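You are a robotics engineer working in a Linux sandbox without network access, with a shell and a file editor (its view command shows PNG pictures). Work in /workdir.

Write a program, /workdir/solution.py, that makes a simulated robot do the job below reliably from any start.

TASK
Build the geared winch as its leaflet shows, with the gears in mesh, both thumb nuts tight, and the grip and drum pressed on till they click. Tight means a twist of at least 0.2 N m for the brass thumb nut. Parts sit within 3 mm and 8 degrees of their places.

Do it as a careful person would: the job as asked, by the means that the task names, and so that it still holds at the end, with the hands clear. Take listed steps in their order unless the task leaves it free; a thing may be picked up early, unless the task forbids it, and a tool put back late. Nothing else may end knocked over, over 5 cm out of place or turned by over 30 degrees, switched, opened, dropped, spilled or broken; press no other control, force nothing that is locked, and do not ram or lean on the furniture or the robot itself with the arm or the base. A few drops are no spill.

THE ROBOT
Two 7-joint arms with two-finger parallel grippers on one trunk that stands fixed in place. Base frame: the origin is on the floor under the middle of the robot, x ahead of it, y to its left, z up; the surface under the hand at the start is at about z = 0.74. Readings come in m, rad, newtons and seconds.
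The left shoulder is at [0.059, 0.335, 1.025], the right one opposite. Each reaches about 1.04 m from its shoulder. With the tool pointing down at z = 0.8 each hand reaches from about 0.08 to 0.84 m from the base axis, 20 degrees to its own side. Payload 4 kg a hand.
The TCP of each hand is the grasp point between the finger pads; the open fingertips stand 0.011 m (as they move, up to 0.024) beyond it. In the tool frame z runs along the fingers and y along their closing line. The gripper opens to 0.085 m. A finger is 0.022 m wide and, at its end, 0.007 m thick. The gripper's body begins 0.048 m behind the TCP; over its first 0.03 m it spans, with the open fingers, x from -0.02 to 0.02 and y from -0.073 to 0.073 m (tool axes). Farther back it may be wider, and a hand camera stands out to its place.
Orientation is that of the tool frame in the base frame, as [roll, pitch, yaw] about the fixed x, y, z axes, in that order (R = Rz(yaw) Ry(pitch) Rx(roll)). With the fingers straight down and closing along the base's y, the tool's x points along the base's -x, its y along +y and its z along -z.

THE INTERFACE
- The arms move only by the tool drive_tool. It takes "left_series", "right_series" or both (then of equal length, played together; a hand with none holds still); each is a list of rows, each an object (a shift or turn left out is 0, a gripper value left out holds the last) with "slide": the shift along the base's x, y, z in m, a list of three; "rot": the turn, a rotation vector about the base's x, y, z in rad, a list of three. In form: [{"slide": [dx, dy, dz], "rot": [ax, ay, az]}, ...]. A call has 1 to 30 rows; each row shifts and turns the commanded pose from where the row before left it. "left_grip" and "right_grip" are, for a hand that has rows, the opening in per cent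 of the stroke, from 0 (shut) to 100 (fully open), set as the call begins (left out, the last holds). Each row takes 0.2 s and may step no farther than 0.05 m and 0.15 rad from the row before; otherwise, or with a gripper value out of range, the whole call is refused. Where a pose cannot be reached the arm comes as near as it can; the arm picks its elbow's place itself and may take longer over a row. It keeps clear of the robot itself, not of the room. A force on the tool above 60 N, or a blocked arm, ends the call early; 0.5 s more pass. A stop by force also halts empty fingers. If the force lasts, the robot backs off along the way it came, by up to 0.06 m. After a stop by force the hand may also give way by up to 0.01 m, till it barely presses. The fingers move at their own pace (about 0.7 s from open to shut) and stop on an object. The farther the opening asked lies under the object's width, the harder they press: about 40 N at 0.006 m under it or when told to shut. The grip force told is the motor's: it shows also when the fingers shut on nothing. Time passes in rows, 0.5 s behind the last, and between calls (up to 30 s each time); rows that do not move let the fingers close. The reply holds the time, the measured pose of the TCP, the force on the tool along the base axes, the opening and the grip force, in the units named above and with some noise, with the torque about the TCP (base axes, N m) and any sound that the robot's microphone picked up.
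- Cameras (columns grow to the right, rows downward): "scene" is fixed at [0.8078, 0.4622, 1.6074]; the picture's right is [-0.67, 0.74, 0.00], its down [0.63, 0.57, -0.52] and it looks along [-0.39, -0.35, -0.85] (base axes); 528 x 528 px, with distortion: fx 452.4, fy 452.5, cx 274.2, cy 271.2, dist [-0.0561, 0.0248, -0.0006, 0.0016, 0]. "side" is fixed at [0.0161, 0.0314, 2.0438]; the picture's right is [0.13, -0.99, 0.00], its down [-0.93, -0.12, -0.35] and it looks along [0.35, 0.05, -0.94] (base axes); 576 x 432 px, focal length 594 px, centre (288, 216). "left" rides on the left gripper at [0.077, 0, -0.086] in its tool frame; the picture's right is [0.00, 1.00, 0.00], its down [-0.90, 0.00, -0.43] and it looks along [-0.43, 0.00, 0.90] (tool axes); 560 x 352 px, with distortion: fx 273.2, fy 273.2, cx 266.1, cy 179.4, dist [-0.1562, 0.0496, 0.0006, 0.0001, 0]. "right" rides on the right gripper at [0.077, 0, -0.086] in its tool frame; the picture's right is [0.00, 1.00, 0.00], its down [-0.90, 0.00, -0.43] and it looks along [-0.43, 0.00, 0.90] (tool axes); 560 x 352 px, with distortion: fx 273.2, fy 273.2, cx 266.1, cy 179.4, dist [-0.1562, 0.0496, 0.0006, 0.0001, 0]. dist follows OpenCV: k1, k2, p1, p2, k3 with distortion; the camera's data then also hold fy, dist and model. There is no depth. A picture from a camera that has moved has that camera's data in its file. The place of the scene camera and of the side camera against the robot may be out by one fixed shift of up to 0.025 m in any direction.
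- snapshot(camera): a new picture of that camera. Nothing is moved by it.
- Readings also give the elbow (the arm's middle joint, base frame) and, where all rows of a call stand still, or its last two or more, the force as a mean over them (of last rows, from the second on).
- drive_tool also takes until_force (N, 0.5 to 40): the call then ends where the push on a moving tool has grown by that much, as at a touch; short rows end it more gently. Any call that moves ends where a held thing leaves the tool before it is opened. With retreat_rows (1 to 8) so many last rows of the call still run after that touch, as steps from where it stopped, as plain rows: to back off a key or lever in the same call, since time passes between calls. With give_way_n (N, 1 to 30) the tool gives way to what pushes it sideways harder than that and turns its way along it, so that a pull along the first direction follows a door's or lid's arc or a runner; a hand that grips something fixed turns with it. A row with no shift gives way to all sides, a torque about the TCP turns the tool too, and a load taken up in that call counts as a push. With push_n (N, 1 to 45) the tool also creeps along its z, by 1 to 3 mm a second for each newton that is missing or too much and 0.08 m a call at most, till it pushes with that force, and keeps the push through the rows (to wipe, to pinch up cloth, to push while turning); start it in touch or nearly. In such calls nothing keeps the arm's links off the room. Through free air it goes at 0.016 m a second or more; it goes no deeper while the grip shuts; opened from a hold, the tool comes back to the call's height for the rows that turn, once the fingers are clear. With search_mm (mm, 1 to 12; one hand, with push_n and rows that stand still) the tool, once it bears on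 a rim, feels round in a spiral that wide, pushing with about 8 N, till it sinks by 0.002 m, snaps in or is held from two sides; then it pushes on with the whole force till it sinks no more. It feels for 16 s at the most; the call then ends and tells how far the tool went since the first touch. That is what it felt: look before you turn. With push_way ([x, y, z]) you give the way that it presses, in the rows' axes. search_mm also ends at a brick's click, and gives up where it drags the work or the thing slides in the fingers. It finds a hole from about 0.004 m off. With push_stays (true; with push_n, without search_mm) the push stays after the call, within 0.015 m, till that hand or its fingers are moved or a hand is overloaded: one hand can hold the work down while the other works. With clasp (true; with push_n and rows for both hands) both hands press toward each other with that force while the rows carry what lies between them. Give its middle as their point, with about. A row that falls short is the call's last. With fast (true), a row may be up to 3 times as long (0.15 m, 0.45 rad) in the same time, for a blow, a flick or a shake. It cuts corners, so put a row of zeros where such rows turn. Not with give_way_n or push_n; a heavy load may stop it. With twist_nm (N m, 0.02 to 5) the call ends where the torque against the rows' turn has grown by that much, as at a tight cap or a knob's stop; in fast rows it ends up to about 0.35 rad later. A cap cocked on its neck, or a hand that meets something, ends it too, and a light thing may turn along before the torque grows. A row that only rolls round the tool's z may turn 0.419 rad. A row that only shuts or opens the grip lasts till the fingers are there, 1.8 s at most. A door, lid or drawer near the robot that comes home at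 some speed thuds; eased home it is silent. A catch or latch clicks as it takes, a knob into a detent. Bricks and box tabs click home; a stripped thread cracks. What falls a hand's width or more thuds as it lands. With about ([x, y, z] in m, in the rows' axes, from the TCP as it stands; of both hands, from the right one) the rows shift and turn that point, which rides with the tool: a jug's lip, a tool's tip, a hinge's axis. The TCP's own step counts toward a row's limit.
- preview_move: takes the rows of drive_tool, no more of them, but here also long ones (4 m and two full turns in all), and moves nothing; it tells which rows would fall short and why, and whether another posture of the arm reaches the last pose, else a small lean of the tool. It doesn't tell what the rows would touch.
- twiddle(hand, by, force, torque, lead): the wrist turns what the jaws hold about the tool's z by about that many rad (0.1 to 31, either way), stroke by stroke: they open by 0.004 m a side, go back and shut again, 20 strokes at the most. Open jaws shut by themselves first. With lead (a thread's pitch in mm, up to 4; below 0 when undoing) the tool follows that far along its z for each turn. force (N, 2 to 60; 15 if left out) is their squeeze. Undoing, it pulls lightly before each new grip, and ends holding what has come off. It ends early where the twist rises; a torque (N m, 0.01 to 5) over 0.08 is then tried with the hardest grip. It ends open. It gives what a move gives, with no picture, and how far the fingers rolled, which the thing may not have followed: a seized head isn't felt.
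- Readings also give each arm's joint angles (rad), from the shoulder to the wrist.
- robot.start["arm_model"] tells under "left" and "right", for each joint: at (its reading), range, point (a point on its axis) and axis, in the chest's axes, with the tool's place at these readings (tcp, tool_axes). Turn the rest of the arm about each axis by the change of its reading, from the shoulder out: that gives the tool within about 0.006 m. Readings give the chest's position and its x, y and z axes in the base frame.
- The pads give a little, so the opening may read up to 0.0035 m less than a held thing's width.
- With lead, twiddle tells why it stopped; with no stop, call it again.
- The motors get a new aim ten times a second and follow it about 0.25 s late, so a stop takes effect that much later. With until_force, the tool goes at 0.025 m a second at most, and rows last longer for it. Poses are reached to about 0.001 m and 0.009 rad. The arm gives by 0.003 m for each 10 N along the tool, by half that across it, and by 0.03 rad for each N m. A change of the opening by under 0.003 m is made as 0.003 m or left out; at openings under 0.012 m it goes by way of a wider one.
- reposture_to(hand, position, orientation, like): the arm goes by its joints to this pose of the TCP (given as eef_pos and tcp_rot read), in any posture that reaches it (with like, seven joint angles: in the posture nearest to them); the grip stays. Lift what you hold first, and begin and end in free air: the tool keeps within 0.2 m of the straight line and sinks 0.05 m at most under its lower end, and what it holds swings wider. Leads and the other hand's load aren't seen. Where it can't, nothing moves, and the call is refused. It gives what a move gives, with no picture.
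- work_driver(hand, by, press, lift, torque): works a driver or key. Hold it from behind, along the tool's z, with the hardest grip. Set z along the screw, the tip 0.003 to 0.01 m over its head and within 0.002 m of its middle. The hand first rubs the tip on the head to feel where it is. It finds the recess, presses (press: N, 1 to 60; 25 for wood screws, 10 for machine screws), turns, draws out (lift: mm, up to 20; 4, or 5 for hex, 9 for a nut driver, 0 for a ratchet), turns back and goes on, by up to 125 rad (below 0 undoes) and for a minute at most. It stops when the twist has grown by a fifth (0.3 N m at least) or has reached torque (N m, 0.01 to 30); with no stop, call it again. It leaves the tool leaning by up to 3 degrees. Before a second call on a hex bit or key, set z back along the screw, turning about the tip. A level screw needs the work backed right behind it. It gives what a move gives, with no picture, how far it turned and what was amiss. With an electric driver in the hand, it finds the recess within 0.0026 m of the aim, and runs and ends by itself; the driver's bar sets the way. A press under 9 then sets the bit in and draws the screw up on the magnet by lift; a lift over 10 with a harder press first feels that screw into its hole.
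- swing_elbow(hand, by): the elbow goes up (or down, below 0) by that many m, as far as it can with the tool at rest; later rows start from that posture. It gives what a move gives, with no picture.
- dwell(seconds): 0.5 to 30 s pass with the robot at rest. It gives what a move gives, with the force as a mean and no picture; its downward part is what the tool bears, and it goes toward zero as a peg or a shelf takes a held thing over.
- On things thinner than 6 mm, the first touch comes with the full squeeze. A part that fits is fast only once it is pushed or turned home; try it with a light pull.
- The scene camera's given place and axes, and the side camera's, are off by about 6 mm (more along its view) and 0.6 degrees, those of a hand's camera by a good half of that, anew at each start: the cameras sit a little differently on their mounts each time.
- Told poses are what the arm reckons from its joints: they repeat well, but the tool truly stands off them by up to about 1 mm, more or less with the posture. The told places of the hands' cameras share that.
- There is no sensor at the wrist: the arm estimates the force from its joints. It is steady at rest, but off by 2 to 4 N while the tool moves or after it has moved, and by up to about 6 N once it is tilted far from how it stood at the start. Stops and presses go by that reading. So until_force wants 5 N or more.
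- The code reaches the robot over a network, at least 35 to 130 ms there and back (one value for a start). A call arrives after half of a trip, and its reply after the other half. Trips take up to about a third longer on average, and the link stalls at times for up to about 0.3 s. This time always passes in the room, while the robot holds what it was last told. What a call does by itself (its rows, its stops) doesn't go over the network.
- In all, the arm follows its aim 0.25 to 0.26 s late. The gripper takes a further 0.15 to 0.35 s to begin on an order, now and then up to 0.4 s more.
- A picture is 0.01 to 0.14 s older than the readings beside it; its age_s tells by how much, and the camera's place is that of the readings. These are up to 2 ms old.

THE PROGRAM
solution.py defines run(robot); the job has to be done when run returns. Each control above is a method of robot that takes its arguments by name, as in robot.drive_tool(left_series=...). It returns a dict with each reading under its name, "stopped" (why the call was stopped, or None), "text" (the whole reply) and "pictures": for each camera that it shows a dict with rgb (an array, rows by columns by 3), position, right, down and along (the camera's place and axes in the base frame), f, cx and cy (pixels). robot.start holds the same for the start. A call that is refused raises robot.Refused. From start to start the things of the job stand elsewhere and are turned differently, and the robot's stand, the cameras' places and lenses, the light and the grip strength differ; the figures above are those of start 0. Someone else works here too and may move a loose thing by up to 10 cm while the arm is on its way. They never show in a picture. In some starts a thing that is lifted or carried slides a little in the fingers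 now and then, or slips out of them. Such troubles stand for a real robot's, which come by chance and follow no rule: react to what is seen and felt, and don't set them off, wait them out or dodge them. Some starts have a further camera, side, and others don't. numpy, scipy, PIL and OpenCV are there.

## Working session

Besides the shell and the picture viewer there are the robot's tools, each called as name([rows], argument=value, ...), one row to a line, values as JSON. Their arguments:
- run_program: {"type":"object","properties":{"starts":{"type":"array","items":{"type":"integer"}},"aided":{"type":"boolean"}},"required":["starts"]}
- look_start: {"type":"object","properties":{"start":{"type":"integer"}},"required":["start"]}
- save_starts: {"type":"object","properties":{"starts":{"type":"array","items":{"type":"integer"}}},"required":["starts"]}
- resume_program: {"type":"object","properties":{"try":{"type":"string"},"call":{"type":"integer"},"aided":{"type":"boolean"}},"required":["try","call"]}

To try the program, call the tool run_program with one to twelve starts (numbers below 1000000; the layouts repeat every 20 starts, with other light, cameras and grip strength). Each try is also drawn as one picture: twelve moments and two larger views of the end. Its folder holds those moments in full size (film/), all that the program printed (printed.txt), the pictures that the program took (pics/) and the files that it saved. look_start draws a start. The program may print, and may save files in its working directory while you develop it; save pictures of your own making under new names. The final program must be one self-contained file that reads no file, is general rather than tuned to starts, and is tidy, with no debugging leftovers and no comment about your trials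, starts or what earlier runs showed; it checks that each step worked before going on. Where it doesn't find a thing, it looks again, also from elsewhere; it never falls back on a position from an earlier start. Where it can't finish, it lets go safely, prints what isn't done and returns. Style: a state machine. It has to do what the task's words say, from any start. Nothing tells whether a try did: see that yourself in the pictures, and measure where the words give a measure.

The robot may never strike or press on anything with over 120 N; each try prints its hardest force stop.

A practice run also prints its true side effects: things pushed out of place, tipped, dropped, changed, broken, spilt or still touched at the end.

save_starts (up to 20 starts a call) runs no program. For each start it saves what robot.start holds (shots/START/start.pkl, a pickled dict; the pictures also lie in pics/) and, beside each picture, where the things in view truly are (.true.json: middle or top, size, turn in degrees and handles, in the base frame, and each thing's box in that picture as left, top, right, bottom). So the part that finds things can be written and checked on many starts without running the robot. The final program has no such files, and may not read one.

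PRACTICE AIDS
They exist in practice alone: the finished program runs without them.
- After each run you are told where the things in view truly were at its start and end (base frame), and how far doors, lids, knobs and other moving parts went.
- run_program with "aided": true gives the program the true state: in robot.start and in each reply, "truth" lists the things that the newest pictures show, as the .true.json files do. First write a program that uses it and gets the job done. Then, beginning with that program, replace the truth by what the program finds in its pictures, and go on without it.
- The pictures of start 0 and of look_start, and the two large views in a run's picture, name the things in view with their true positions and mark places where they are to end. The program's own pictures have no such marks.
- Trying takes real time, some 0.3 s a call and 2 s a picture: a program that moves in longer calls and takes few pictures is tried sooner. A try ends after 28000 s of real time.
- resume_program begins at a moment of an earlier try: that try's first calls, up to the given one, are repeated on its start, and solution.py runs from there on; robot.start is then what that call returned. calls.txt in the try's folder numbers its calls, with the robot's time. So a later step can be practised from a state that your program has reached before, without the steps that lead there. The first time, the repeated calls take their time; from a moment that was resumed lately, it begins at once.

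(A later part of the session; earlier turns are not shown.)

View /workdir/v/a.png

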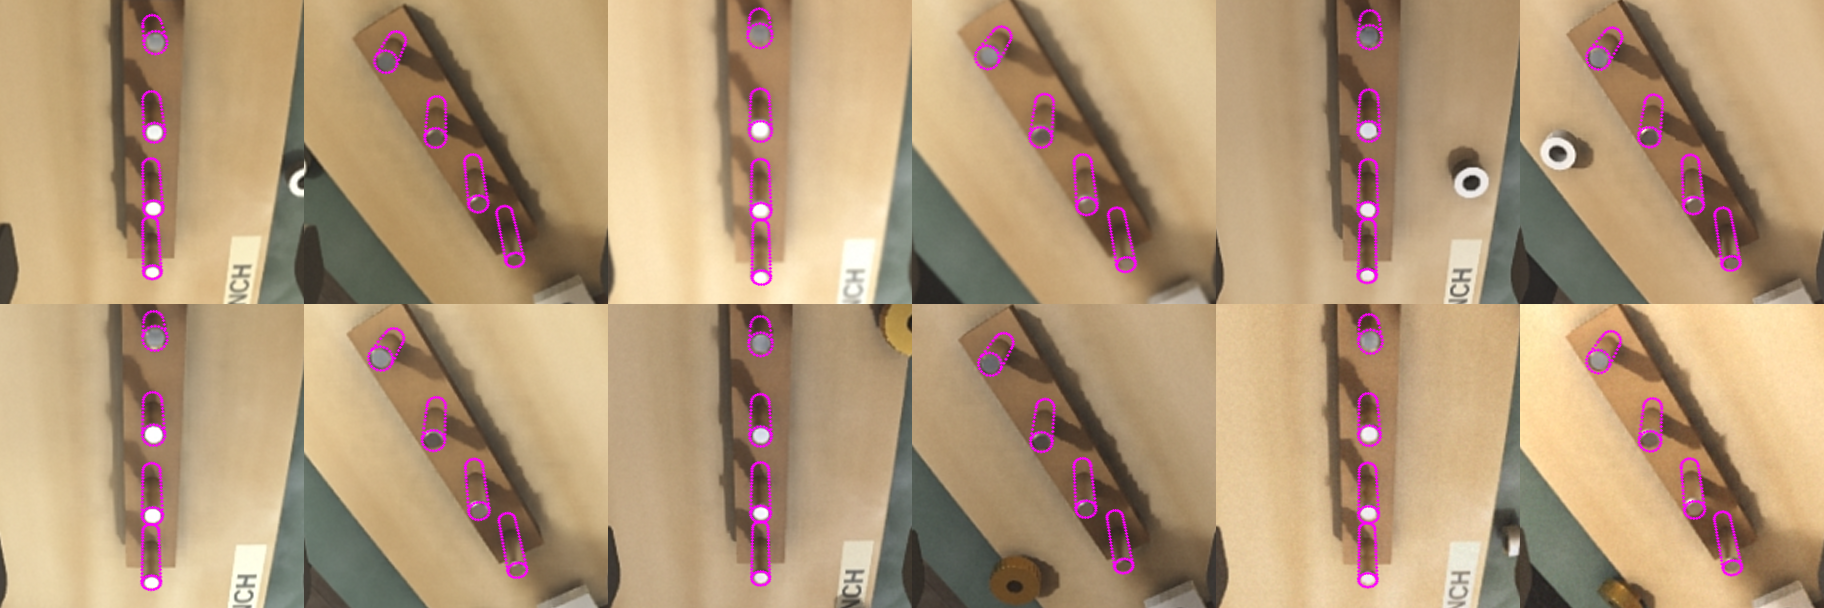

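```bash
cd /workdir; ls; ls src; wc -l src/*.py; cat src/00_head.py src/10_kin.py src/20_view.py
```

```text
cal.pkl
devlib.py
dv.py
exp1.py
exp2.py
exp3.py
exp4.py
exp_data.py
exp_lib.py
mk.sh
mont.py
mount4.pkl
pics
runs
sh.py
shots
solution.py
src
start0
t_cal.py
t_cal2.py
t_close.py
t_col.py
t_dims.py
t_h.py
t_leaf.py
t_s.py
t_sur.py
t_tint.py
t_z.py
truth.pkl
v
00_head.py
10_kin.py
20_view.py
30_solid.py
40_kit.py
42_plate.py
44_find.py
  124 src/00_head.py
   44 src/10_kin.py
  102 src/20_view.py
  175 src/30_solid.py
  114 src/40_kit.py
   70 src/42_plate.py
  164 src/44_find.py
  793 total
"""Builds the geared winch of the leaflet with two arms and their hand cameras.

Lengths are in metres and poses in the base frame; the drawings of the kit and of the hand are in millimetres.
"""
import re
from dataclasses import dataclass
from functools import cached_property, lru_cache
from itertools import product

import cv2
import numpy as np
from scipy import ndimage
from scipy.optimize import least_squares, linear_sum_assignment
from scipy.spatial.transform import Rotation

MM = 1e-3
DEG = np.pi / 180
UP = np.array([0.0, 0.0, 1.0])
HANDS = ("left", "right")


# ---------------------------------------------------------------- geometry

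def unit(vector):
    return np.asarray(vector, float) / np.linalg.norm(vector)


def turn(vector):
    return cv2.Rodrigues(np.asarray(vector, float))[0]


def turn_vector(matrix):
    return Rotation.from_matrix(matrix).as_rotvec()


def wrap(angle, period=2 * np.pi):
    return (angle + period / 2) % period - period / 2


def ramp(value, start, end):
    return np.clip((value - start) / (end - start), 0, 1)


def pointing_down(yaw):
    """Tool axes with the fingers down; at yaw 0 the camera is on the robot's side."""
    return turn(UP * yaw) @ np.diag([-1.0, 1.0, -1.0])


class Pose:
    def __init__(self, pos=(0, 0, 0), rot=np.eye(3)):
        self.pos, self.rot = np.array(pos, float), rot

    def __matmul__(self, other):
        return Pose(self.apply(other.pos), self.rot @ other.rot)

    def apply(self, points):
        return np.asarray(points) @ self.rot.T + self.pos

    def inverse(self):
        return Pose(-self.pos @ self.rot, self.rot.T)

    def shifted(self, shift):
        return Pose(self.pos + shift, self.rot)

    def spun(self, angle):
        """Turned about its own z axis."""
        return Pose(self.pos, self.rot @ turn(UP * angle))

    @property
    def axis(self):
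        return self.rot[:, 2]

    @property
    def tilt(self):
        return np.arccos(np.clip(self.axis[2], -1, 1))

    @property
    def heading(self):
        return np.arctan2(self.rot[1, 0] - self.rot[0, 1], self.rot[0, 0] + self.rot[1, 1])


def at_mm(x, y, z):
    return Pose(np.array([x, y, z]) * MM)


def level_grid(pose, half_x, half_y, step):
    """A grid of points on the pose's xy plane."""
    xs, ys = np.arange(-half_x, half_x + step / 2, step), np.arange(-half_y, half_y + step / 2, step)
    return pose.apply(np.stack([*np.meshgrid(xs, ys, indexing="ij"), np.zeros((len(xs), len(ys)))], -1))


class Block:
    """An obstacle: a box about its pose's origin, grown sideways by a radius (so also a cylinder)."""

    def __init__(self, pose, half, radius=0.0):
        self.pose, self.half, self.radius = pose, np.array(half, float), radius
        reach = abs(pose.rot) @ (self.half + [radius, radius, 0])
        self.low, self.high = pose.pos - reach, pose.pos + reach

    def placed(self, pose):
        return Block(pose @ self.pose, self.half, self.radius)

    def distance(self, points):
        x, y, z = (abs((points - self.pose.pos) @ self.pose.rot) - self.half).T
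        side = np.hypot(np.maximum(x, 0), np.maximum(y, 0)) + np.minimum(np.maximum(x, y), 0) - self.radius
        return np.hypot(np.maximum(side, 0), np.maximum(z, 0)) + np.minimum(np.maximum(side, z), 0)


def box_mm(x, y, z, radius=0.0):
    """A block from its (low, high) along each axis."""
    spans = np.array([x, y, z]) * MM
    return Block(Pose(spans.mean(1)), np.diff(spans).ravel() / 2, radius * MM)


def clearance(blocks, points, enough):
    """The least distance between points and blocks, up to `enough`."""
    least, points = enough, points[np.argsort(points[:, 2])]
    for block in blocks:
        below = points[:np.searchsorted(points[:, 2], block.high[2] + least)]
        if len(below) and (below.min(0) < block.high + least).all() and (below.max(0) > block.low - least).all():
            least = min(least, block.distance(below).min())
            if least < 0:
                break
    return least


class Kinematics:
    """Joint angles that put the tool at a pose with the elbow straight up."""

    def __init__(self, model, chest):
        self.at = np.array(model["at"])
        self.limits = np.array(model["range"])
        self.points = np.array(model["point"]) + chest
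        self.axes = np.array([unit(a) for a in model["axis"]])
        self.tcp = np.array(model["tcp"]) + chest
        self.tool_axes = np.array(model["tool_axes"]).T
        tool, points, axes = self.forward(np.zeros(7))
        self.upright = tool.rot
        self.signs = np.sign(axes.sum(axis=1))
        self.shoulder = np.array([*points[0, :2], points[1, 2]])
        self.upper, self.fore, self.hand = np.diff([points[1, 2], points[3, 2], points[5, 2], tool.pos[2]])

    def forward(self, joints):
        """The tool's pose, and a point on each joint's axis and its direction."""
        rot, shift, points, axes = np.eye(3), np.zeros(3), [], []
        for point, axis, angle in zip(self.points, self.axes, joints - self.at):
            points.append(rot @ point + shift)
            axes.append(rot @ axis)
            rot = rot @ turn(axis * angle)
            shift = points[-1] - rot @ point
        return Pose(rot @ self.tcp + shift, rot @ self.tool_axes), np.array(points), np.array(axes)

    def solve(self, pose, margin=0.12):
        wrist = pose.pos - self.hand * pose.axis - self.shoulder
        span = np.linalg.norm(wrist)
        bend = (span**2 - self.upper**2 - self.fore**2) / (2 * self.upper * self.fore)
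        if abs(bend) > 0.955:
            return None
        elbow = np.arccos(bend)
        heading = np.arctan2(wrist[1], wrist[0])
        lift = np.arccos(wrist[2] / span) - np.arctan2(self.fore * np.sin(elbow), self.upper + self.fore * bend)
        rest = (turn(UP * heading) @ turn([0, lift + elbow, 0])).T @ pose.rot @ self.upright.T
        roll = np.arctan(rest[1, 2] / rest[0, 2]) if abs(rest[0, 2]) > 1e-6 else 0.0
        rest = turn(-UP * roll) @ rest
        pitch, spin = np.arctan2(rest[0, 2], rest[2, 2]), np.arctan2(rest[1, 0], rest[1, 1])
        joints = np.array([heading, lift, 0.0, elbow, roll, pitch, spin]) * self.signs
        inside = (joints > self.limits[:, 0] + margin) & (joints < self.limits[:, 1] - margin)
        return joints if inside.all() else None


# ---------------------------------------------------------------- pictures

def chroma(rgb):
    """Logarithms of red over green, of blue over green and of the brightness."""
    logs = np.log(rgb + 3)
    return np.stack([logs[..., 0] - logs[..., 1], logs[..., 2] - logs[..., 1], logs.mean(-1)], -1)


def clearness(step, brightness):
    """How surely (0 to 1) a step of colour over one pixel is an edge."""
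    return step**2 / (step**2 + (0.09 * (brightness + 40)) ** 2)


class View:
    """A hand camera's picture; `mount` corrects the told camera pose (shift and turn in camera axes)."""

    FINGER_ROW = 225

    def __init__(self, picture, mount=np.zeros(6), position=None):
        self.rgb = np.asarray(picture["rgb"], np.float32)
        self.size = np.array(self.rgb.shape[1::-1])
        self.focal = np.array([picture["f"], picture.get("fy", picture["f"])])
        self.centre = np.array([picture["cx"], picture["cy"]])
        self.dist = np.array(picture.get("dist", np.zeros(5)), float)
        self.told_pos = np.array(picture["position"] if position is None else position, float)
        self.told_axes = Rotation.from_matrix(np.array([picture[k] for k in ("right", "down", "along")]).T).as_matrix()
        self.smooth = cv2.GaussianBlur(self.rgb, (0, 0), 0.6)
        self.chart = np.array([0.15, -0.28, 5.05])
        self.trust = np.ones(self.rgb.shape[:2], np.float32)
        self.correct(mount)

    def correct(self, mount):
        self.pos = self.told_pos + self.told_axes @ mount[:3]
        self.axes = self.told_axes @ turn(mount[3:])

    def project(self, points):
        local = (points - self.pos) @ self.axes
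        depth = np.maximum(local[..., 2], 1e-4)
        x, y = np.clip(local[..., 0] / depth, -3, 3), np.clip(local[..., 1] / depth, -3, 3)
        k1, k2, p1, p2, k3 = self.dist
        r2 = x * x + y * y
        gain = 1 + r2 * (k1 + r2 * (k2 + r2 * k3))
        bent = [x * gain + 2 * p1 * x * y + p2 * (r2 + 2 * x * x), y * gain + p1 * (r2 + 2 * y * y) + 2 * p2 * x * y]
        return np.stack(bent, -1) * self.focal + self.centre

    def inside(self, pixels, border=2):
        return ((pixels > border) & (pixels < self.size - 1 - border)).all(-1)

    def shows(self, pixels, border=2):
        """Which pixels lie in the picture and clear of the open fingers."""
        between = abs(pixels[..., 0] - self.centre[0]) < 85 - border
        return self.inside(pixels, border) & (between | (pixels[..., 1] < self.FINGER_ROW - border))

    def sample(self, image, pixels):
        grid = pixels.reshape(-1, pixels.shape[-2], 2).astype(np.float32)
        values = cv2.remap(image, grid, None, cv2.INTER_LINEAR, borderMode=cv2.BORDER_REPLICATE)
        return values.reshape(pixels.shape[:-1] + image.shape[2:])

    def balance(self, board_points):
        """Take the wooden board as the colour chart, where enough of it shows."""
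        pixels = self.project(board_points)
        pixels = pixels[self.shows(pixels)]
        if len(pixels) >= 100:
            seen = chroma(self.sample(self.smooth, pixels))
            self.chart = np.array([*np.median(seen[:, :2], 0), np.percentile(seen[:, 2], 70)])

    def discount(self, points):
        """Keep the edges that pass through these points from being taken for a part's."""
        pixels = self.project(points)
        for column, row in np.round(pixels[self.inside(pixels)]).astype(int):
            self.trust[row - 1:row + 2, column - 1:column + 2] = 0.2

    @cached_property
    def tints(self):
        """For each colour of the kit, how like it each pixel is (0 to 1)."""
        colours = chroma(cv2.GaussianBlur(self.rgb, (0, 0), 0.9)) - self.chart
        red, blue, light = np.moveaxis(colours.astype(np.float32), -1, 0)
        not_green, warm = ramp(red + blue, -0.02, 0.07), ramp(red, -0.3, -0.15)
        grey = ramp(blue, 0.07, 0.17) * ramp(blue, 0.45, 0.35) * ramp(red, 0.05, -0.03) * not_green
        dark = ramp(light, -0.85, -1.1) * ramp(blue, -0.08, 0.02) * ramp(red, 0.12, 0.04) * not_green
        brown = ramp(blue, 0.0, -0.2) * ramp(light, -0.3, -0.6)
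        return {
            "red": ramp(red, 0.1, 0.25) * ramp(blue, -0.08, 0.02),
            "green": ramp(red + blue, -0.2, -0.4) * ramp(red, -0.25, -0.38),
            "blue": ramp(blue, 0.37, 0.48),
            "yellow": ramp(blue, -0.17, -0.33) * warm,
            "brass": np.maximum(np.maximum(ramp(blue, -0.08, -0.25), brown) * warm, ramp(light, 0.15, 0.28)),
            "white": grey * ramp(light, -0.6, -0.25),
            "black": np.maximum(grey * ramp(light, -0.35, -0.6), dark),
            "steel": np.maximum(grey, ramp(light, -0.15, -0.45)),
        }

    @cached_property
    def edges(self):
        """Each pixel's edge as cosine and sine of twice its direction, weighted by how clear it is."""
        dx, dy = (cv2.Sobel(self.smooth, -1, *way, scale=1 / 8) for way in ((1, 0), (0, 1)))
        doubled = np.stack([(dx * dx - dy * dy).sum(-1), (2 * dx * dy).sum(-1)], -1)
        size = np.linalg.norm(doubled, axis=-1) + 1e-6
        weight = clearness(np.sqrt(size), self.smooth.mean(-1)) * self.trust / size
        return cv2.GaussianBlur(doubled * weight[..., None], (0, 0), 0.7)
```

```bash
cd /workdir; cat src/30_solid.py src/40_kit.py
```

```text
# ---------------------------------------------------------------- shapes, and fitting them to pictures

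def circle(radius, z, count, centre=(0.0, 0.0)):
    """Points and tangents of a level circle."""
    angle = (np.arange(count) + 0.5) * 2 * np.pi / count
    cos, sin, one = np.cos(angle), np.sin(angle), np.ones(count)
    return np.c_[centre[0] + radius * cos, centre[1] + radius * sin, z * one], np.c_[-sin, cos, 0 * one]


def line(start, end, count):
    start, end = np.array(start, float), np.array(end, float)
    return start + np.outer((np.arange(count) + 0.5) / count, end - start), np.tile(unit(end - start), (count, 1))


def joined(pieces):
    return tuple(np.concatenate(column) for column in zip(*pieces))


def tooth_outline(radius, z, teeth):
    """Points and tangents on the flanks and tips of a gear; a pinion has a tooth on its x axis, a wheel a gap."""
    tooth = np.array([[-3.0, -1.62, 1, 0.05], [-1.1, -1.1, 1, 0.45], [0, 0, 0, 1], [-1.1, 1.1, -1, 0.45],
                      [-3.0, 1.62, -1, 0.05]])
    points = np.c_[radius + tooth[:, 0] * MM, tooth[:, 1] * MM, np.full(5, z)]
    tangents = np.array([unit([a, b, 0]) for a, b in tooth[:, 2:]])
    spins = [turn(UP * 2 * np.pi * (k + 0.5 * (teeth > 12)) / teeth) for k in range(teeth)]
    return joined((points @ spin.T, tangents @ spin.T) for spin in spins)


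class Solid:
    """A round part: discs (bottom, top, radius, teeth) in mm, stacked on the z axis from its foot."""

    def __init__(self, discs, bore=0.0, blind=False):
        self.discs = [(low * MM, high * MM, radius * MM, teeth) for low, high, radius, teeth in discs]
        self.height = self.discs[-1][1]
        self.radius = max(disc[2] for disc in self.discs)
        self.teeth = min((disc[3] for disc in self.discs if disc[3]), default=0)
        rims = [circle(radius, z, int(14 + 2 * radius / MM))
                for low, high, radius, teeth in self.discs if not teeth for z in (low, high)]
        rims += [circle(bore * MM, z, 24) for z in ([0.0] if blind else [0.0, self.height]) if bore]
        self.rims = [joined(rims + [tooth_outline(disc[2], disc[face], disc[3]) for disc in self.discs if disc[3]])
                     for face in (0, 1)]
        self.lumps = [np.concatenate([circle(radius - MM * bool(teeth), z, 24)[0] for z in (low, high)])
                      for low, high, radius, teeth in self.discs]
        self.hull = np.concatenate(self.lumps)
        self.blocks = [box_mm((0, 0), (0, 0), (low, high), radius) for low, high, radius, _ in discs]

    def attitudes(self, step):
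        """Ways to stand, lean and lie, about `step` apart."""
        for tilt in np.arange(0, np.pi + 1e-6, step):
            count = max(1, round(2 * np.pi * np.sin(tilt) / step))
            for bearing in np.arange(count) * 2 * np.pi / count:
                yield turn(tilt * np.array([np.cos(bearing), np.sin(bearing), 0]))

    def hides(self, points, eye):
        """Which of the points the part itself covers, seen from the eye."""
        way = eye - points
        way[:, 2] += 1e-9
        hidden = np.zeros(len(points), bool)
        nearest = -(points[:, :2] * way[:, :2]).sum(1) / ((way[:, :2] ** 2).sum(1) + 1e-12)
        for low, high, radius, teeth in self.discs:
            ends = np.sort([(z - points[:, 2]) / way[:, 2] for z in (low + 0.05 * MM, high - 0.05 * MM)], axis=0)
            at = np.clip(nearest, np.maximum(ends[0], 0), ends[1])
            gap = np.linalg.norm(points[:, :2] + at[:, None] * way[:, :2], axis=1)
            hidden |= (ends[1] > 0) & (gap < radius - (0.5 if teeth else 0.02) * MM)
        return hidden

    def contour(self, eye):
        """Points and tangents of the edges that an eye in the part's axes sees."""
        pieces = [self.rims[int(eye[2] > 0)]]
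        bearing, distance = np.arctan2(eye[1], eye[0]), np.hypot(eye[0], eye[1])
        for low, high, radius, teeth in self.discs:
            if not teeth and distance > 1.5 * radius:
                count = int((high - low) * distance / np.linalg.norm(eye) / (1.3 * MM))
                for angle in bearing + np.array([-1, 1]) * np.arccos(radius / distance) if count else ():
                    side = radius * np.array([np.cos(angle), np.sin(angle), 0])
                    pieces.append(line(side + UP * low, side + UP * high, count))
        points, tangents = joined(pieces)
        seen = ~self.hides(points, eye)
        return points[seen], tangents[seen]


class Slab:
    """A flat bar with round holes (y, radius) along its middle, in mm; its top lies at z = `top`."""

    teeth = 1

    def __init__(self, width, length, thickness, top, holes=()):
        self.half, self.height, self.radius = np.array([width, length]) * MM / 2, top * MM, width * MM / 2
        self.holes = np.array([[0, y, top] for y, _ in holes]) * MM
        corners = np.array([[1, 1, 2], [-1, 1, 2], [-1, -1, 2], [1, -1, 2]]) * [width, length, top] * MM / 2
        sides = [line(a, b, int(np.linalg.norm(a - b) / (5 * MM))) for a, b in zip(corners, np.roll(corners, 1, 0))]
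        self.edges = joined([circle(radius * MM, top * MM, 32, (0, y * MM)) for y, radius in holes] + sides)
        self.hull = np.concatenate([self.edges[0], self.edges[0] - UP * thickness * MM])
        self.lumps = [np.concatenate([corners, corners - UP * thickness * MM])]
        self.blocks = [box_mm((-width / 2, width / 2), (-length / 2, length / 2), (top - thickness, top))]

    def contour(self, eye):
        return self.edges


class Hole:
    teeth = 1

    def __init__(self, radius):
        self.edges = circle(radius * MM, 0.0, 32)

    def contour(self, eye):
        return self.edges


def edges_in(view, shape, pose):
    """The shape's visible edge points in the room, their pixels and their normals in the picture."""
    points, tangents = shape.contour(pose.inverse().apply(view.pos))
    points = pose.apply(points)
    pixels = view.project(points)
    along = view.project(points + tangents @ pose.rot.T * 0.2 * MM) - pixels
    normals = along[:, ::-1] * [1, -1] / (np.linalg.norm(along, axis=1, keepdims=True) + 1e-9)
    seen = view.inside(pixels)
    return points[seen], pixels[seen], normals[seen]


def pixel_slopes(view, points):
    """How each point's pixel moves per metre along the base axes."""
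    steps = np.eye(3) * 0.1 * MM
    return np.stack([view.project(points + s) - view.project(points - s) for s in steps], -1) / (0.2 * MM)


def nearest_edges(view, pixels, normals, reach):
    """Offset along each normal to the likeliest edge within reach (pixels), and how clear it is (0 to 1)."""
    offsets = np.arange(-reach - 1, reach + 1.01, 0.5)
    across = pixels[:, None] + normals[:, None] * offsets[:, None]
    colours = view.sample(view.smooth, across)
    slope = np.linalg.norm(colours[:, 2:] - colours[:, :-2], axis=-1)
    before, here, after = slope[:, :-2], slope[:, 1:-1], slope[:, 2:]
    brightness = colours[:, 2:-2].mean(-1)
    clear = clearness(here, brightness) * view.sample(view.trust, across[:, 2:-2]) * ((here >= before) & (here >= after))
    best = (np.sqrt(here / (brightness + 40)) * clear * np.exp(-0.5 * (offsets[2:-2] / (0.6 * reach)) ** 2)).argmax(1)
    pick = (np.arange(len(best)), best)
    bend = np.minimum(before[pick] - 2 * here[pick] + after[pick], -1e-6)
    return offsets[2:-2][best] + np.clip(0.25 * (before[pick] - after[pick]) / bend, -0.3, 0.3), clear[pick]


def fit(shape, views, pose, slack, reaches=(3, 2, 2, 1.5, 1.5, 1.5)):
    """Move a pose until the shape's edges lie on the pictures' edges; returns it with the share that do.

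    slack: how far it may stray, as shifts along and turns about the base axes.
    """
    moved, match = np.zeros(6), 0.0
    for reach in reaches:
        rows, offsets, clear = [], [], []
        for view in views:
            points, pixels, normals = edges_in(view, shape, pose)
            if len(points):
                pull = np.einsum("ni,nij->nj", normals, pixel_slopes(view, points))
                rows.append(np.c_[pull, np.cross(points - pose.pos, pull)])
                for column, values in zip((offsets, clear), nearest_edges(view, pixels, normals, reach)):
                    column.append(values)
        if not rows:
            return pose, 0.0
        rows, offsets, clear = map(np.concatenate, (rows, offsets, clear))
        stiffness = np.diag(1 / np.asarray(slack, float) ** 2)
        if not shape.teeth:
            stiffness[3:, 3:] += 1e4 * np.outer(pose.axis, pose.axis)
        step = np.zeros(6)
        for _ in range(4):
            miss = offsets - rows @ step
            weight = clear / (1 + (miss / (0.3 * reach)) ** 2) ** 2
            step = np.linalg.solve(rows.T @ (rows * weight[:, None]) + stiffness,
                                   rows.T @ (weight * offsets) - stiffness @ moved)
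        moved += step
        pose = Pose(pose.pos + step[:3], turn(step[3:]) @ pose.rot)
        match = np.mean(clear * np.exp(-0.5 * ((offsets - rows @ step) / 0.6) ** 2))
    return pose, match


# ---------------------------------------------------------------- the kit
# Its axes: the origin is the middle of the plate's top, and y runs to the DRIVE end.

TABLE_Z = 0.74
BOARD_Z = TABLE_Z + 9 * MM
PLATE_Z = BOARD_Z + 14 * MM
AXLE_Y = (54.9, 18.3, -18.3, -54.9)
STUD_Y = (100.0, -100.0)
PLATE = Slab(80, 232, 14, 0, [(y, 4.1) for y in AXLE_Y])
PLATE_HOLE = Hole(4.1)
DRIVE_LABEL = np.array([-33.5, 55.0, 0]) * MM
BOARD = Slab(310, 760, 9, 0)
BOARD_ON_PLATE = at_mm(-45, 0, -14)
RACK_SLOTS = [at_mm(-135, y, -14) for y in (164, 198, 232, 266)]
BRIDGE_REST_Z = BOARD_Z + 9 * MM
FIXTURES = [
    box_mm((-235, 700), (-900, 900), (-120, -23)),  # table
    box_mm((-200, 110), (-380, 380), (-60, -14)),  # board
    box_mm((-48, 48), (-124, 124), (-60, 0)),  # plate in its cleats
    box_mm((-149, -121), (149, 281), (-60, -1)),  # axle rack
    *(box_mm((-154, -106), (y - 6, y + 6), (-60, -1)) for y in (-75, 75)),  # the bridge's rests
    *(box_mm((0, 0), (y, y), (0, 48), 4) for y in STUD_Y),
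    box_mm((-900, 900), (-900, -620), (-60, 900)),  # wall
]
LEAFLET = Block(Pose(rot=turn([0, 30 * DEG, 0])) @ at_mm(85, 0, 150), np.array([85, 212, 165]) * MM)
LEAFLET_UNKNOWN = box_mm((125, 400), (-600, 600), (-60, 250))


@dataclass(frozen=True)
class Waist:
    """Where a part may be held: its width and heights in mm, and the ways round it (degrees) that jaws may close."""
    width: float
    low: float
    high: float
    ways: range = range(0, 360, 15)


@dataclass(frozen=True, eq=False)
class Kind:
    name: str
    colour: str
    shape: object
    waists: tuple
    reversible: bool = False


def plain_ring(name, colour, height, radius, bore):
    return Kind(name, colour, Solid([(0, height, radius, 0)], bore), (Waist(2 * radius, 0, height),), True)


def double_gear(colour):
    return Kind(colour + " double gear", colour, Solid([(0, 8, 25.7, 24), (8, 17, 13.9, 12)], 4.3),
                (Waist(26.9, 8, 17, range(15, 360, 30)),))


AXLE = plain_ring("axle", "steel", 38, 4, 0)
SHORT_SPACER = plain_ring("short spacer", "white", 9, 7.75, 4.3)
TALL_SPACER = plain_ring("tall spacer", "white", 18, 7.75, 4.3)
PILLAR = plain_ring("pillar", "black", 29, 8.75, 4.3)
GREEN_GEAR, BLUE_GEAR = double_gear("green"), double_gear("blue")
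PINION = Kind("red pinion", "red", Solid([(0, 8, 13.9, 12), (8, 40, 7, 0), (40, 50, 5, 0)], 4.3, True),
              (Waist(14, 8, 39),))
OUTPUT_GEAR = Kind("yellow output gear", "yellow", Solid([(0, 8, 25.7, 24), (8, 22, 7, 0), (22, 32, 5, 0)], 4.3, True),
                   (Waist(14, 8, 21),))
BRIDGE = Kind("bridge", "white", Slab(28, 226, 7, 7, [(100, 4.55), (54.9, 7.6), (-54.9, 7.6), (-100, 4.55)]),
              (Waist(28, 0, 7, range(90, 360, 180)),))
NUT = Kind("thumb nut", "brass", Solid([(0, 4, 8, 0), (4, 13, 12.75, 0)], 4.0), (Waist(25.5, 4, 13),))
GRIP = Kind("red grip", "red", Solid([(0, 14.8, 14.8, 0), (14.8, 16, 13.6, 0)], 5.2, True), (Waist(29.6, 1, 15),))
DRUM = Kind("drum", "yellow", Solid([(0, 3, 16.8, 0), (3, 19, 11.5, 0), (19, 22, 16.8, 0)], 5.2, True),
            (Waist(33.6, 0, 22),))
LOOK_ALIKES = [(SHORT_SPACER, TALL_SPACER), (PINION, GRIP), (OUTPUT_GEAR, DRUM, NUT)]


@dataclass(frozen=True, eq=False)
class Step:
    """A part's place on the plate (mm): the heights of its foot where it meets its peg, rests and is home."""
    kind: Kind
    y: float
    entry: float
    rest: float
    home: float
    meshes: bool = False
    fastening: str = ""


STEPS = [
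    *(Step(AXLE, y, 0, -11, -11) for y in AXLE_Y),
    Step(SHORT_SPACER, AXLE_Y[2], 27, 0, 0),
    Step(TALL_SPACER, AXLE_Y[3], 27, 0, 0),
    Step(PINION, AXLE_Y[0], 27, 0, 0),
    Step(GREEN_GEAR, AXLE_Y[1], 27, 0, 0, meshes=True),
    Step(BLUE_GEAR, AXLE_Y[2], 27, 9, 9, meshes=True),
    Step(OUTPUT_GEAR, AXLE_Y[3], 27, 18, 18, meshes=True),
    *(Step(PILLAR, y, 48, 0, 0) for y in STUD_Y),
    Step(BRIDGE, 0, 50, 29, 29),
    *(Step(NUT, y, 48, 43, 36, fastening="screw") for y in STUD_Y),
    Step(GRIP, AXLE_Y[0], 50, 43, 42, fastening="press"),
    Step(DRUM, AXLE_Y[3], 50, 43, 42, fastening="press"),
]


@dataclass(eq=False)
class Part:
    kind: Kind
    pose: Pose

    @property
    def middle(self):
        return self.pose.apply(UP * self.kind.shape.height / 2)

    def distance(self, point):
        return np.linalg.norm((self.middle - point)[:2])
```

```bash
cd /workdir; cat src/42_plate.py src/44_find.py
```

```text
# ---------------------------------------------------------------- finding the plate and the camera mounts

def hole_likeness(view, grid):
    """On a grid of 1 mm: how much darker an 8 mm spot is than all that lies round it."""
    pixels = view.project(grid)
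    grey = view.sample(view.smooth.mean(2), pixels) + 10
    ring = np.zeros((17, 17), np.uint8)
    cv2.circle(ring, (8, 8), 8, 1)
    spot = cv2.GaussianBlur(grey, (0, 0), 1.8)
    return (1 - spot / cv2.erode(cv2.GaussianBlur(grey, (0, 0), 1.0), ring)) * view.inside(pixels, 8)


def find_plate(view):
    """The base plate's pose from its row of four holes and its DRIVE label, or None."""
    grid = level_grid(Pose([0.55, 0, PLATE_Z]), 0.35, 0.45, MM)
    likeness = hole_likeness(view, grid)
    peaks = (likeness > 0.2) & (likeness == ndimage.maximum_filter(likeness, 9))
    spots = grid[peaks]
    span, best = (AXLE_Y[0] - AXLE_Y[-1]) * MM, (None, 0.25)
    for first, last in np.argwhere(abs(np.linalg.norm(spots[:, None] - spots, axis=-1) - span) < 5 * MM):
        row = np.linspace(spots[first], spots[last], 4)
        if np.linalg.norm(row[:, None] - spots, axis=-1).min(1).max() > 2.5 * MM:
            continue
        along = row[0] - row[-1]
        pose = Pose(row.mean(0), turn(UP * np.arctan2(-along[0], along[1])))
        labels = pose.apply([DRIVE_LABEL, -DRIVE_LABEL])
        colours = [view.sample(view.smooth, view.project(level_grid(Pose(p, pose.rot), 3 * MM, 12 * MM, MM)))
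                   .mean((0, 1)) + 1 for p in labels]
        if colours[0][0] / colours[0][1] > 1.15 * colours[1][0] / colours[1][1]:
            pose, match = fit(PLATE, [view], pose, [5 * MM, 5 * MM, 10 * MM, 0.01, 0.01, 0.03], (4, 3, 3, 2, 1.5))
            best = max(best, (pose, match), key=lambda pair: pair[1])
    return best[0]


def plate_hole_pixels(view, plate):
    """{hole's index: pixel of its centre} for the plate's holes that show clearly."""
    grid = level_grid(plate, 30 * MM, 85 * MM, MM)
    likeness = np.clip(hole_likeness(view, grid), 0, 0.4)
    votes = sum(likeness[15:46, 70 + round(y):101 + round(y)] for y in AXLE_Y)
    shift = (np.array([*np.unravel_index(votes.argmax(), votes.shape), 15]) - 15) * MM
    found = {}
    for index, hole in enumerate(plate.apply(PLATE.holes + shift)):
        pose, match = fit(PLATE_HOLE, [view], Pose(hole), [3 * MM, 3 * MM, 1e-6, 1e-6, 1e-6, 1e-6], (4, 3, 2, 2, 2))
        if match > 0.5 and view.inside(view.project(pose.pos), 12):
            found[index] = view.project(pose.pos)
    return found


def calibrate(views, plate):
    """The camera's mount and the plate's pose that explain all views, with the typical miss in pixels."""
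    seen = [(view, plate_hole_pixels(view, plate)) for view in views]
    seen = [(view, holes) for view, holes in seen if len(holes) >= 3]
    if len(seen) < 5:
        return np.zeros(6), plate, np.inf

    def plate_at(x):
        return Pose([*(plate.pos[:2] + x[6:8] * MM), PLATE_Z + x[8] * MM], turn(UP * x[9] * MM) @ plate.rot)

    def misses(x):
        holes = plate_at(x).apply(PLATE.holes)
        for view in views:
            view.correct(x[:6] * MM)
        pixel = [view.project(holes[list(found)]) - list(found.values()) for view, found in seen]
        return np.r_[np.concatenate(pixel).ravel(), x[:3] * 0.05, x[3:6] * 0.04, x[8] * 0.5]

    best = least_squares(misses, np.zeros(10))
    best = least_squares(misses, best.x, loss="soft_l1", f_scale=0.3)
    return best.x[:6] * MM, plate_at(best.x), np.sqrt(np.mean(misses(best.x)[:-7] ** 2))


# ---------------------------------------------------------------- finding the parts

LEANING = np.array([3 * MM, 3 * MM, 2 * MM, 0.2, 0.2, 0.2])
RESTING = np.array([3 * MM, 3 * MM, 1e-6, 1e-5, 1e-5, 0.2])


def allow_for_board(view, plate):
    board = plate @ BOARD_ON_PLATE
    grid = level_grid(board, 145 * MM, 370 * MM, 5 * MM).reshape(-1, 3)
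    view.balance(grid[(abs(plate.inverse().apply(grid)[:, :2]) > [50 * MM, 130 * MM]).any(1)])
    corners = board.apply(BOARD.lumps[0][:4])
    view.discount(np.concatenate([line(a, b, 700)[0] for a, b in zip(corners, np.roll(corners, 1, 0))]))


def ground(plate, points, margin=0.0):
    """The height of table, board or plate under the points, with board and plate larger by a margin."""
    on_board = (abs((plate @ BOARD_ON_PLATE).inverse().apply(points)[..., :2]) < BOARD.half + margin).all(-1)
    on_plate = (abs(plate.inverse().apply(points)[..., :2]) < PLATE.half + margin).all(-1)
    return np.where(on_plate, PLATE_Z, np.where(on_board, BOARD_Z, TABLE_Z))


def mosaic(views, colour, grid):
    """The mean likeness to a colour, at the grid's points, in the views that show them."""
    total, count = np.zeros(grid.shape[:2], np.float32), np.full(grid.shape[:2], 1e-3, np.float32)
    for view in views:
        pixels = view.project(grid)
        shown = view.shows(pixels)
        total += view.sample(view.tints[colour], pixels) * shown
        count += shown
    return total / count


def white_pattern(views, frame, half_sizes, stencil, headings):
    """(score, pose) where a stencil of +1 for white and -1 for not white, in cells of 2 mm, fits best."""
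    grid = level_grid(frame, *half_sizes, 2 * MM)
    white, side = mosaic(views, "white", grid), int(np.hypot(*stencil.shape)) | 1
    weights = np.where(stencil > 0, 1 / (stencil > 0).sum(), -1 / (stencil < 0).sum()).astype(np.float32)
    found, centre = [], (np.array(stencil.shape[::-1]) - 1) / 2
    for heading in headings:
        warp = cv2.getRotationMatrix2D(centre.tolist(), heading / DEG, 1.0)
        warp[:, 2] += side // 2 - centre
        score = cv2.filter2D(white, -1, cv2.warpAffine(weights, warp, (side, side)), borderType=cv2.BORDER_CONSTANT)
        at = np.unravel_index(score.argmax(), score.shape)
        found.append((score[at], Pose(grid[at], frame.rot).spun(heading)))
    return max(found, key=lambda pair: pair[0])


def find_leaflet(views, plate):
    """The pose of the leaflet's foot (x into the leaflet), or None."""
    stencil = np.pad(np.ones((6, 210)), ((6, 0), (6, 6)), constant_values=-1)
    score, pose = white_pattern(views, plate @ at_mm(230, 0, -23), (0.13, 0.5), stencil, np.arange(-30, 31) * DEG)
    return pose if score > 0.4 else None


def blobs(kind, views, plate):
    """Places where a patch of the part's colour and size stands out, clearest first."""
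    grid = level_grid(plate @ at_mm(20, 0, -6), 0.26, 0.52, 2 * MM)
    likeness = mosaic(views, kind.colour, grid)
    size = 0.6 * kind.shape.radius / (2 * MM)
    score = cv2.GaussianBlur(likeness, (0, 0), size) - cv2.GaussianBlur(likeness, (0, 0), 2.2 * size)
    peaks = (score > 0.06) & (score == ndimage.maximum_filter(score, 9))
    return grid[peaks][np.argsort(-score[peaks])]


def agreement(view, kind, pose, shifts):
    """How well the picture's colours and edges agree with the part, for each shift of its pose."""
    middle = Part(kind, pose).middle
    moves = view.project(middle + shifts) - view.project(middle)
    lumps = [np.clip(view.project(pose.apply(lump)), -50, view.size + 50) for lump in kind.shape.lumps]
    corner = np.floor(np.concatenate(lumps).min(0)).astype(int) - 6
    size = np.ceil(np.concatenate(lumps).max(0)).astype(int) + 7 - corner
    body = np.zeros(size[::-1], np.uint8)
    for lump in lumps:
        cv2.fillConvexPoly(body, cv2.convexHull(np.round((lump - corner) * 16).astype(np.int32)), 1, shift=4)
    ring = cv2.dilate(body, cv2.getStructuringElement(cv2.MORPH_ELLIPSE, (9, 9))) - body
    stencil = np.zeros((*body.shape, 3), np.float32)
    stencil[..., 0] = 0.5 * (body / body.sum() - ring / ring.sum())
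    _, pixels, normals = edges_in(view, kind.shape, pose)
    doubled = np.c_[normals[:, 0] ** 2 - normals[:, 1] ** 2, 2 * normals[:, 0] * normals[:, 1]]
    columns, rows = np.clip(np.round(pixels - corner).astype(int), 0, size - 1).T
    np.add.at(stencil[..., 1:], (rows, columns), doubled / max(len(pixels), 1))
    first = np.floor(moves.min(0)).astype(int)
    window = (size + np.ceil(moves.max(0)).astype(int) - first + 1).tolist()
    cut = np.c_[np.eye(2), -(corner + first)]
    evidence = np.dstack([cv2.warpAffine(image, cut, window) for image in (view.tints[kind.colour], view.edges)])
    return view.sample(cv2.matchTemplate(evidence, stencil, cv2.TM_CCORR), moves - first)


def best_shift(kind, views, pose, shifts):
    """(score, pose) after the shift at which the part agrees best with the views."""
    score = np.mean([agreement(view, kind, pose, shifts) for view in views], axis=0)
    return score.max(), pose.shifted(shifts[score.argmax()])


def guesses(kind, views, plate, near, reach, step):
    """(score, pose) for each attitude of a round part that rests within `reach` of a place, best first."""
    spread = level_grid(Pose(), reach, reach, 0.8 * MM).reshape(-1, 3)
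    shifts = np.concatenate([spread + np.outer(ground(plate, near + spread, margin) - BOARD_Z, UP)
                             for margin in (-6 * MM, 3 * MM)])
    found = []
    for rot in kind.shape.attitudes(step):
        if not kind.reversible or rot[2, 2] > -1e-6:
            foot = near - rot[:, 2] * kind.shape.height / 2
            pose = Pose([*foot[:2], BOARD_Z - (kind.shape.hull @ rot[2]).min()], rot)
            found.append(best_shift(kind, views, pose, shifts))
    return sorted(found, key=lambda pair: -pair[0])


def refine(kind, views, pose, slack):
    """(score, pose) after fitting the part's edges, for a gear over all ways that its teeth may stand."""
    shape = kind.shape
    for _ in range(2 if shape.teeth > 1 else 0):
        starts = [pose.spun(k * 2 * np.pi / 96) for k in range(96 // shape.teeth)]
        pose, _ = max((fit(shape, views, start, slack, (4, 3, 2)) for start in starts), key=lambda pair: pair[1])
    pose, match = fit(shape, views, pose, slack)
    return match + 0.5 * best_shift(kind, views, pose, np.zeros((1, 3)))[0], pose


def pinpoint(kind, views, plate, rough):
    """(score, exact pose) of such a part where a rough one lies; standing and lying are likelier than leaning."""
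    if kind is BRIDGE:
        levels = [Pose([*rough.pose.pos[:2], z], turn(UP * rough.pose.heading))
                  for z in (BRIDGE_REST_Z, ground(plate, rough.middle, 3 * MM))]
        ranked = [fit(kind.shape, views, pose, RESTING, (8, 6, 4, 3))[0] for pose in levels]
        trials = [(pose, slack, bonus) for pose in ranked for slack, bonus in ((RESTING, 0.2), (LEANING, 0.0))]
    else:
        ranked = [pose for _, pose in guesses(kind, views, plate, rough.middle, 14 * MM, 15 * DEG)]
        trials = [(pose, LEANING, 0.0) for pose in ranked[:6]]
        for tilt in (0, np.pi / 2, np.pi):
            trials += [(pose, RESTING, 0.2) for pose in ranked if abs(pose.tilt - tilt) < 0.01][:1]
    fitted = [refine(kind, views, pose, slack) for pose, slack, _ in trials]
    lengths = np.array([sum(len(edges_in(view, kind.shape, pose)[0]) for view in views) + 1 for _, pose in fitted])
    odds = [bonus - 0.15 * (pose.tilt > 2) for pose, _, bonus in trials]
    return fitted[np.argmax(np.array([score - 0.4 for score, _ in fitted]) * np.sqrt(lengths / lengths.max()) + odds)]


def sightings(kind, views, plate, ruled_out):
    """(score, part) for all that may be a part of this kind in a survey."""
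    if kind is BRIDGE:
        stencil = np.pad(np.ones((14, 113)), 4, constant_values=-1)
        score, top = white_pattern(views, plate @ at_mm(-40, 0, 0), (0.21, 0.45), stencil, np.arange(-90, 90, 2) * DEG)
        return [(score, Part(kind, top.shifted(-UP * 5 * MM)))]
    found = []
    for place in [place for place in blobs(kind, views, plate) if not ruled_out(kind, place)][:10]:
        showing = [view for view in views if view.shows(view.project(place), 15)]
        showing.sort(key=lambda view: np.linalg.norm(view.pos - place))
        if showing:
            score, pose = guesses(kind, showing[:3], plate, place, 10 * MM, 30 * DEG)[0]
            found.append((score, Part(kind, pose)))
    return found


def likeliest(kinds, seen):
    """One part for each of the kinds, each at a place of its own, chosen from (score, part) pairs."""
    places, best = [], {}
    for score, part in sorted(seen, key=lambda pair: -pair[0]):
        place = next((k for k, other in enumerate(places) if other.distance(part.middle) < 17 * MM), len(places))
        places += [part] * (place == len(places))
        best.setdefault((part.kind, place), (score, part))
    scores = np.array([[best.get((kind, place), [0])[0] for place in range(len(places))] for kind in kinds], ndmin=2)
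    pairs = zip(*linear_sum_assignment(np.where(scores > 0.25, scores, 0), maximize=True))
    return [best[kinds[row], place][1] for row, place in pairs if scores[row, place] > 0.25]
```

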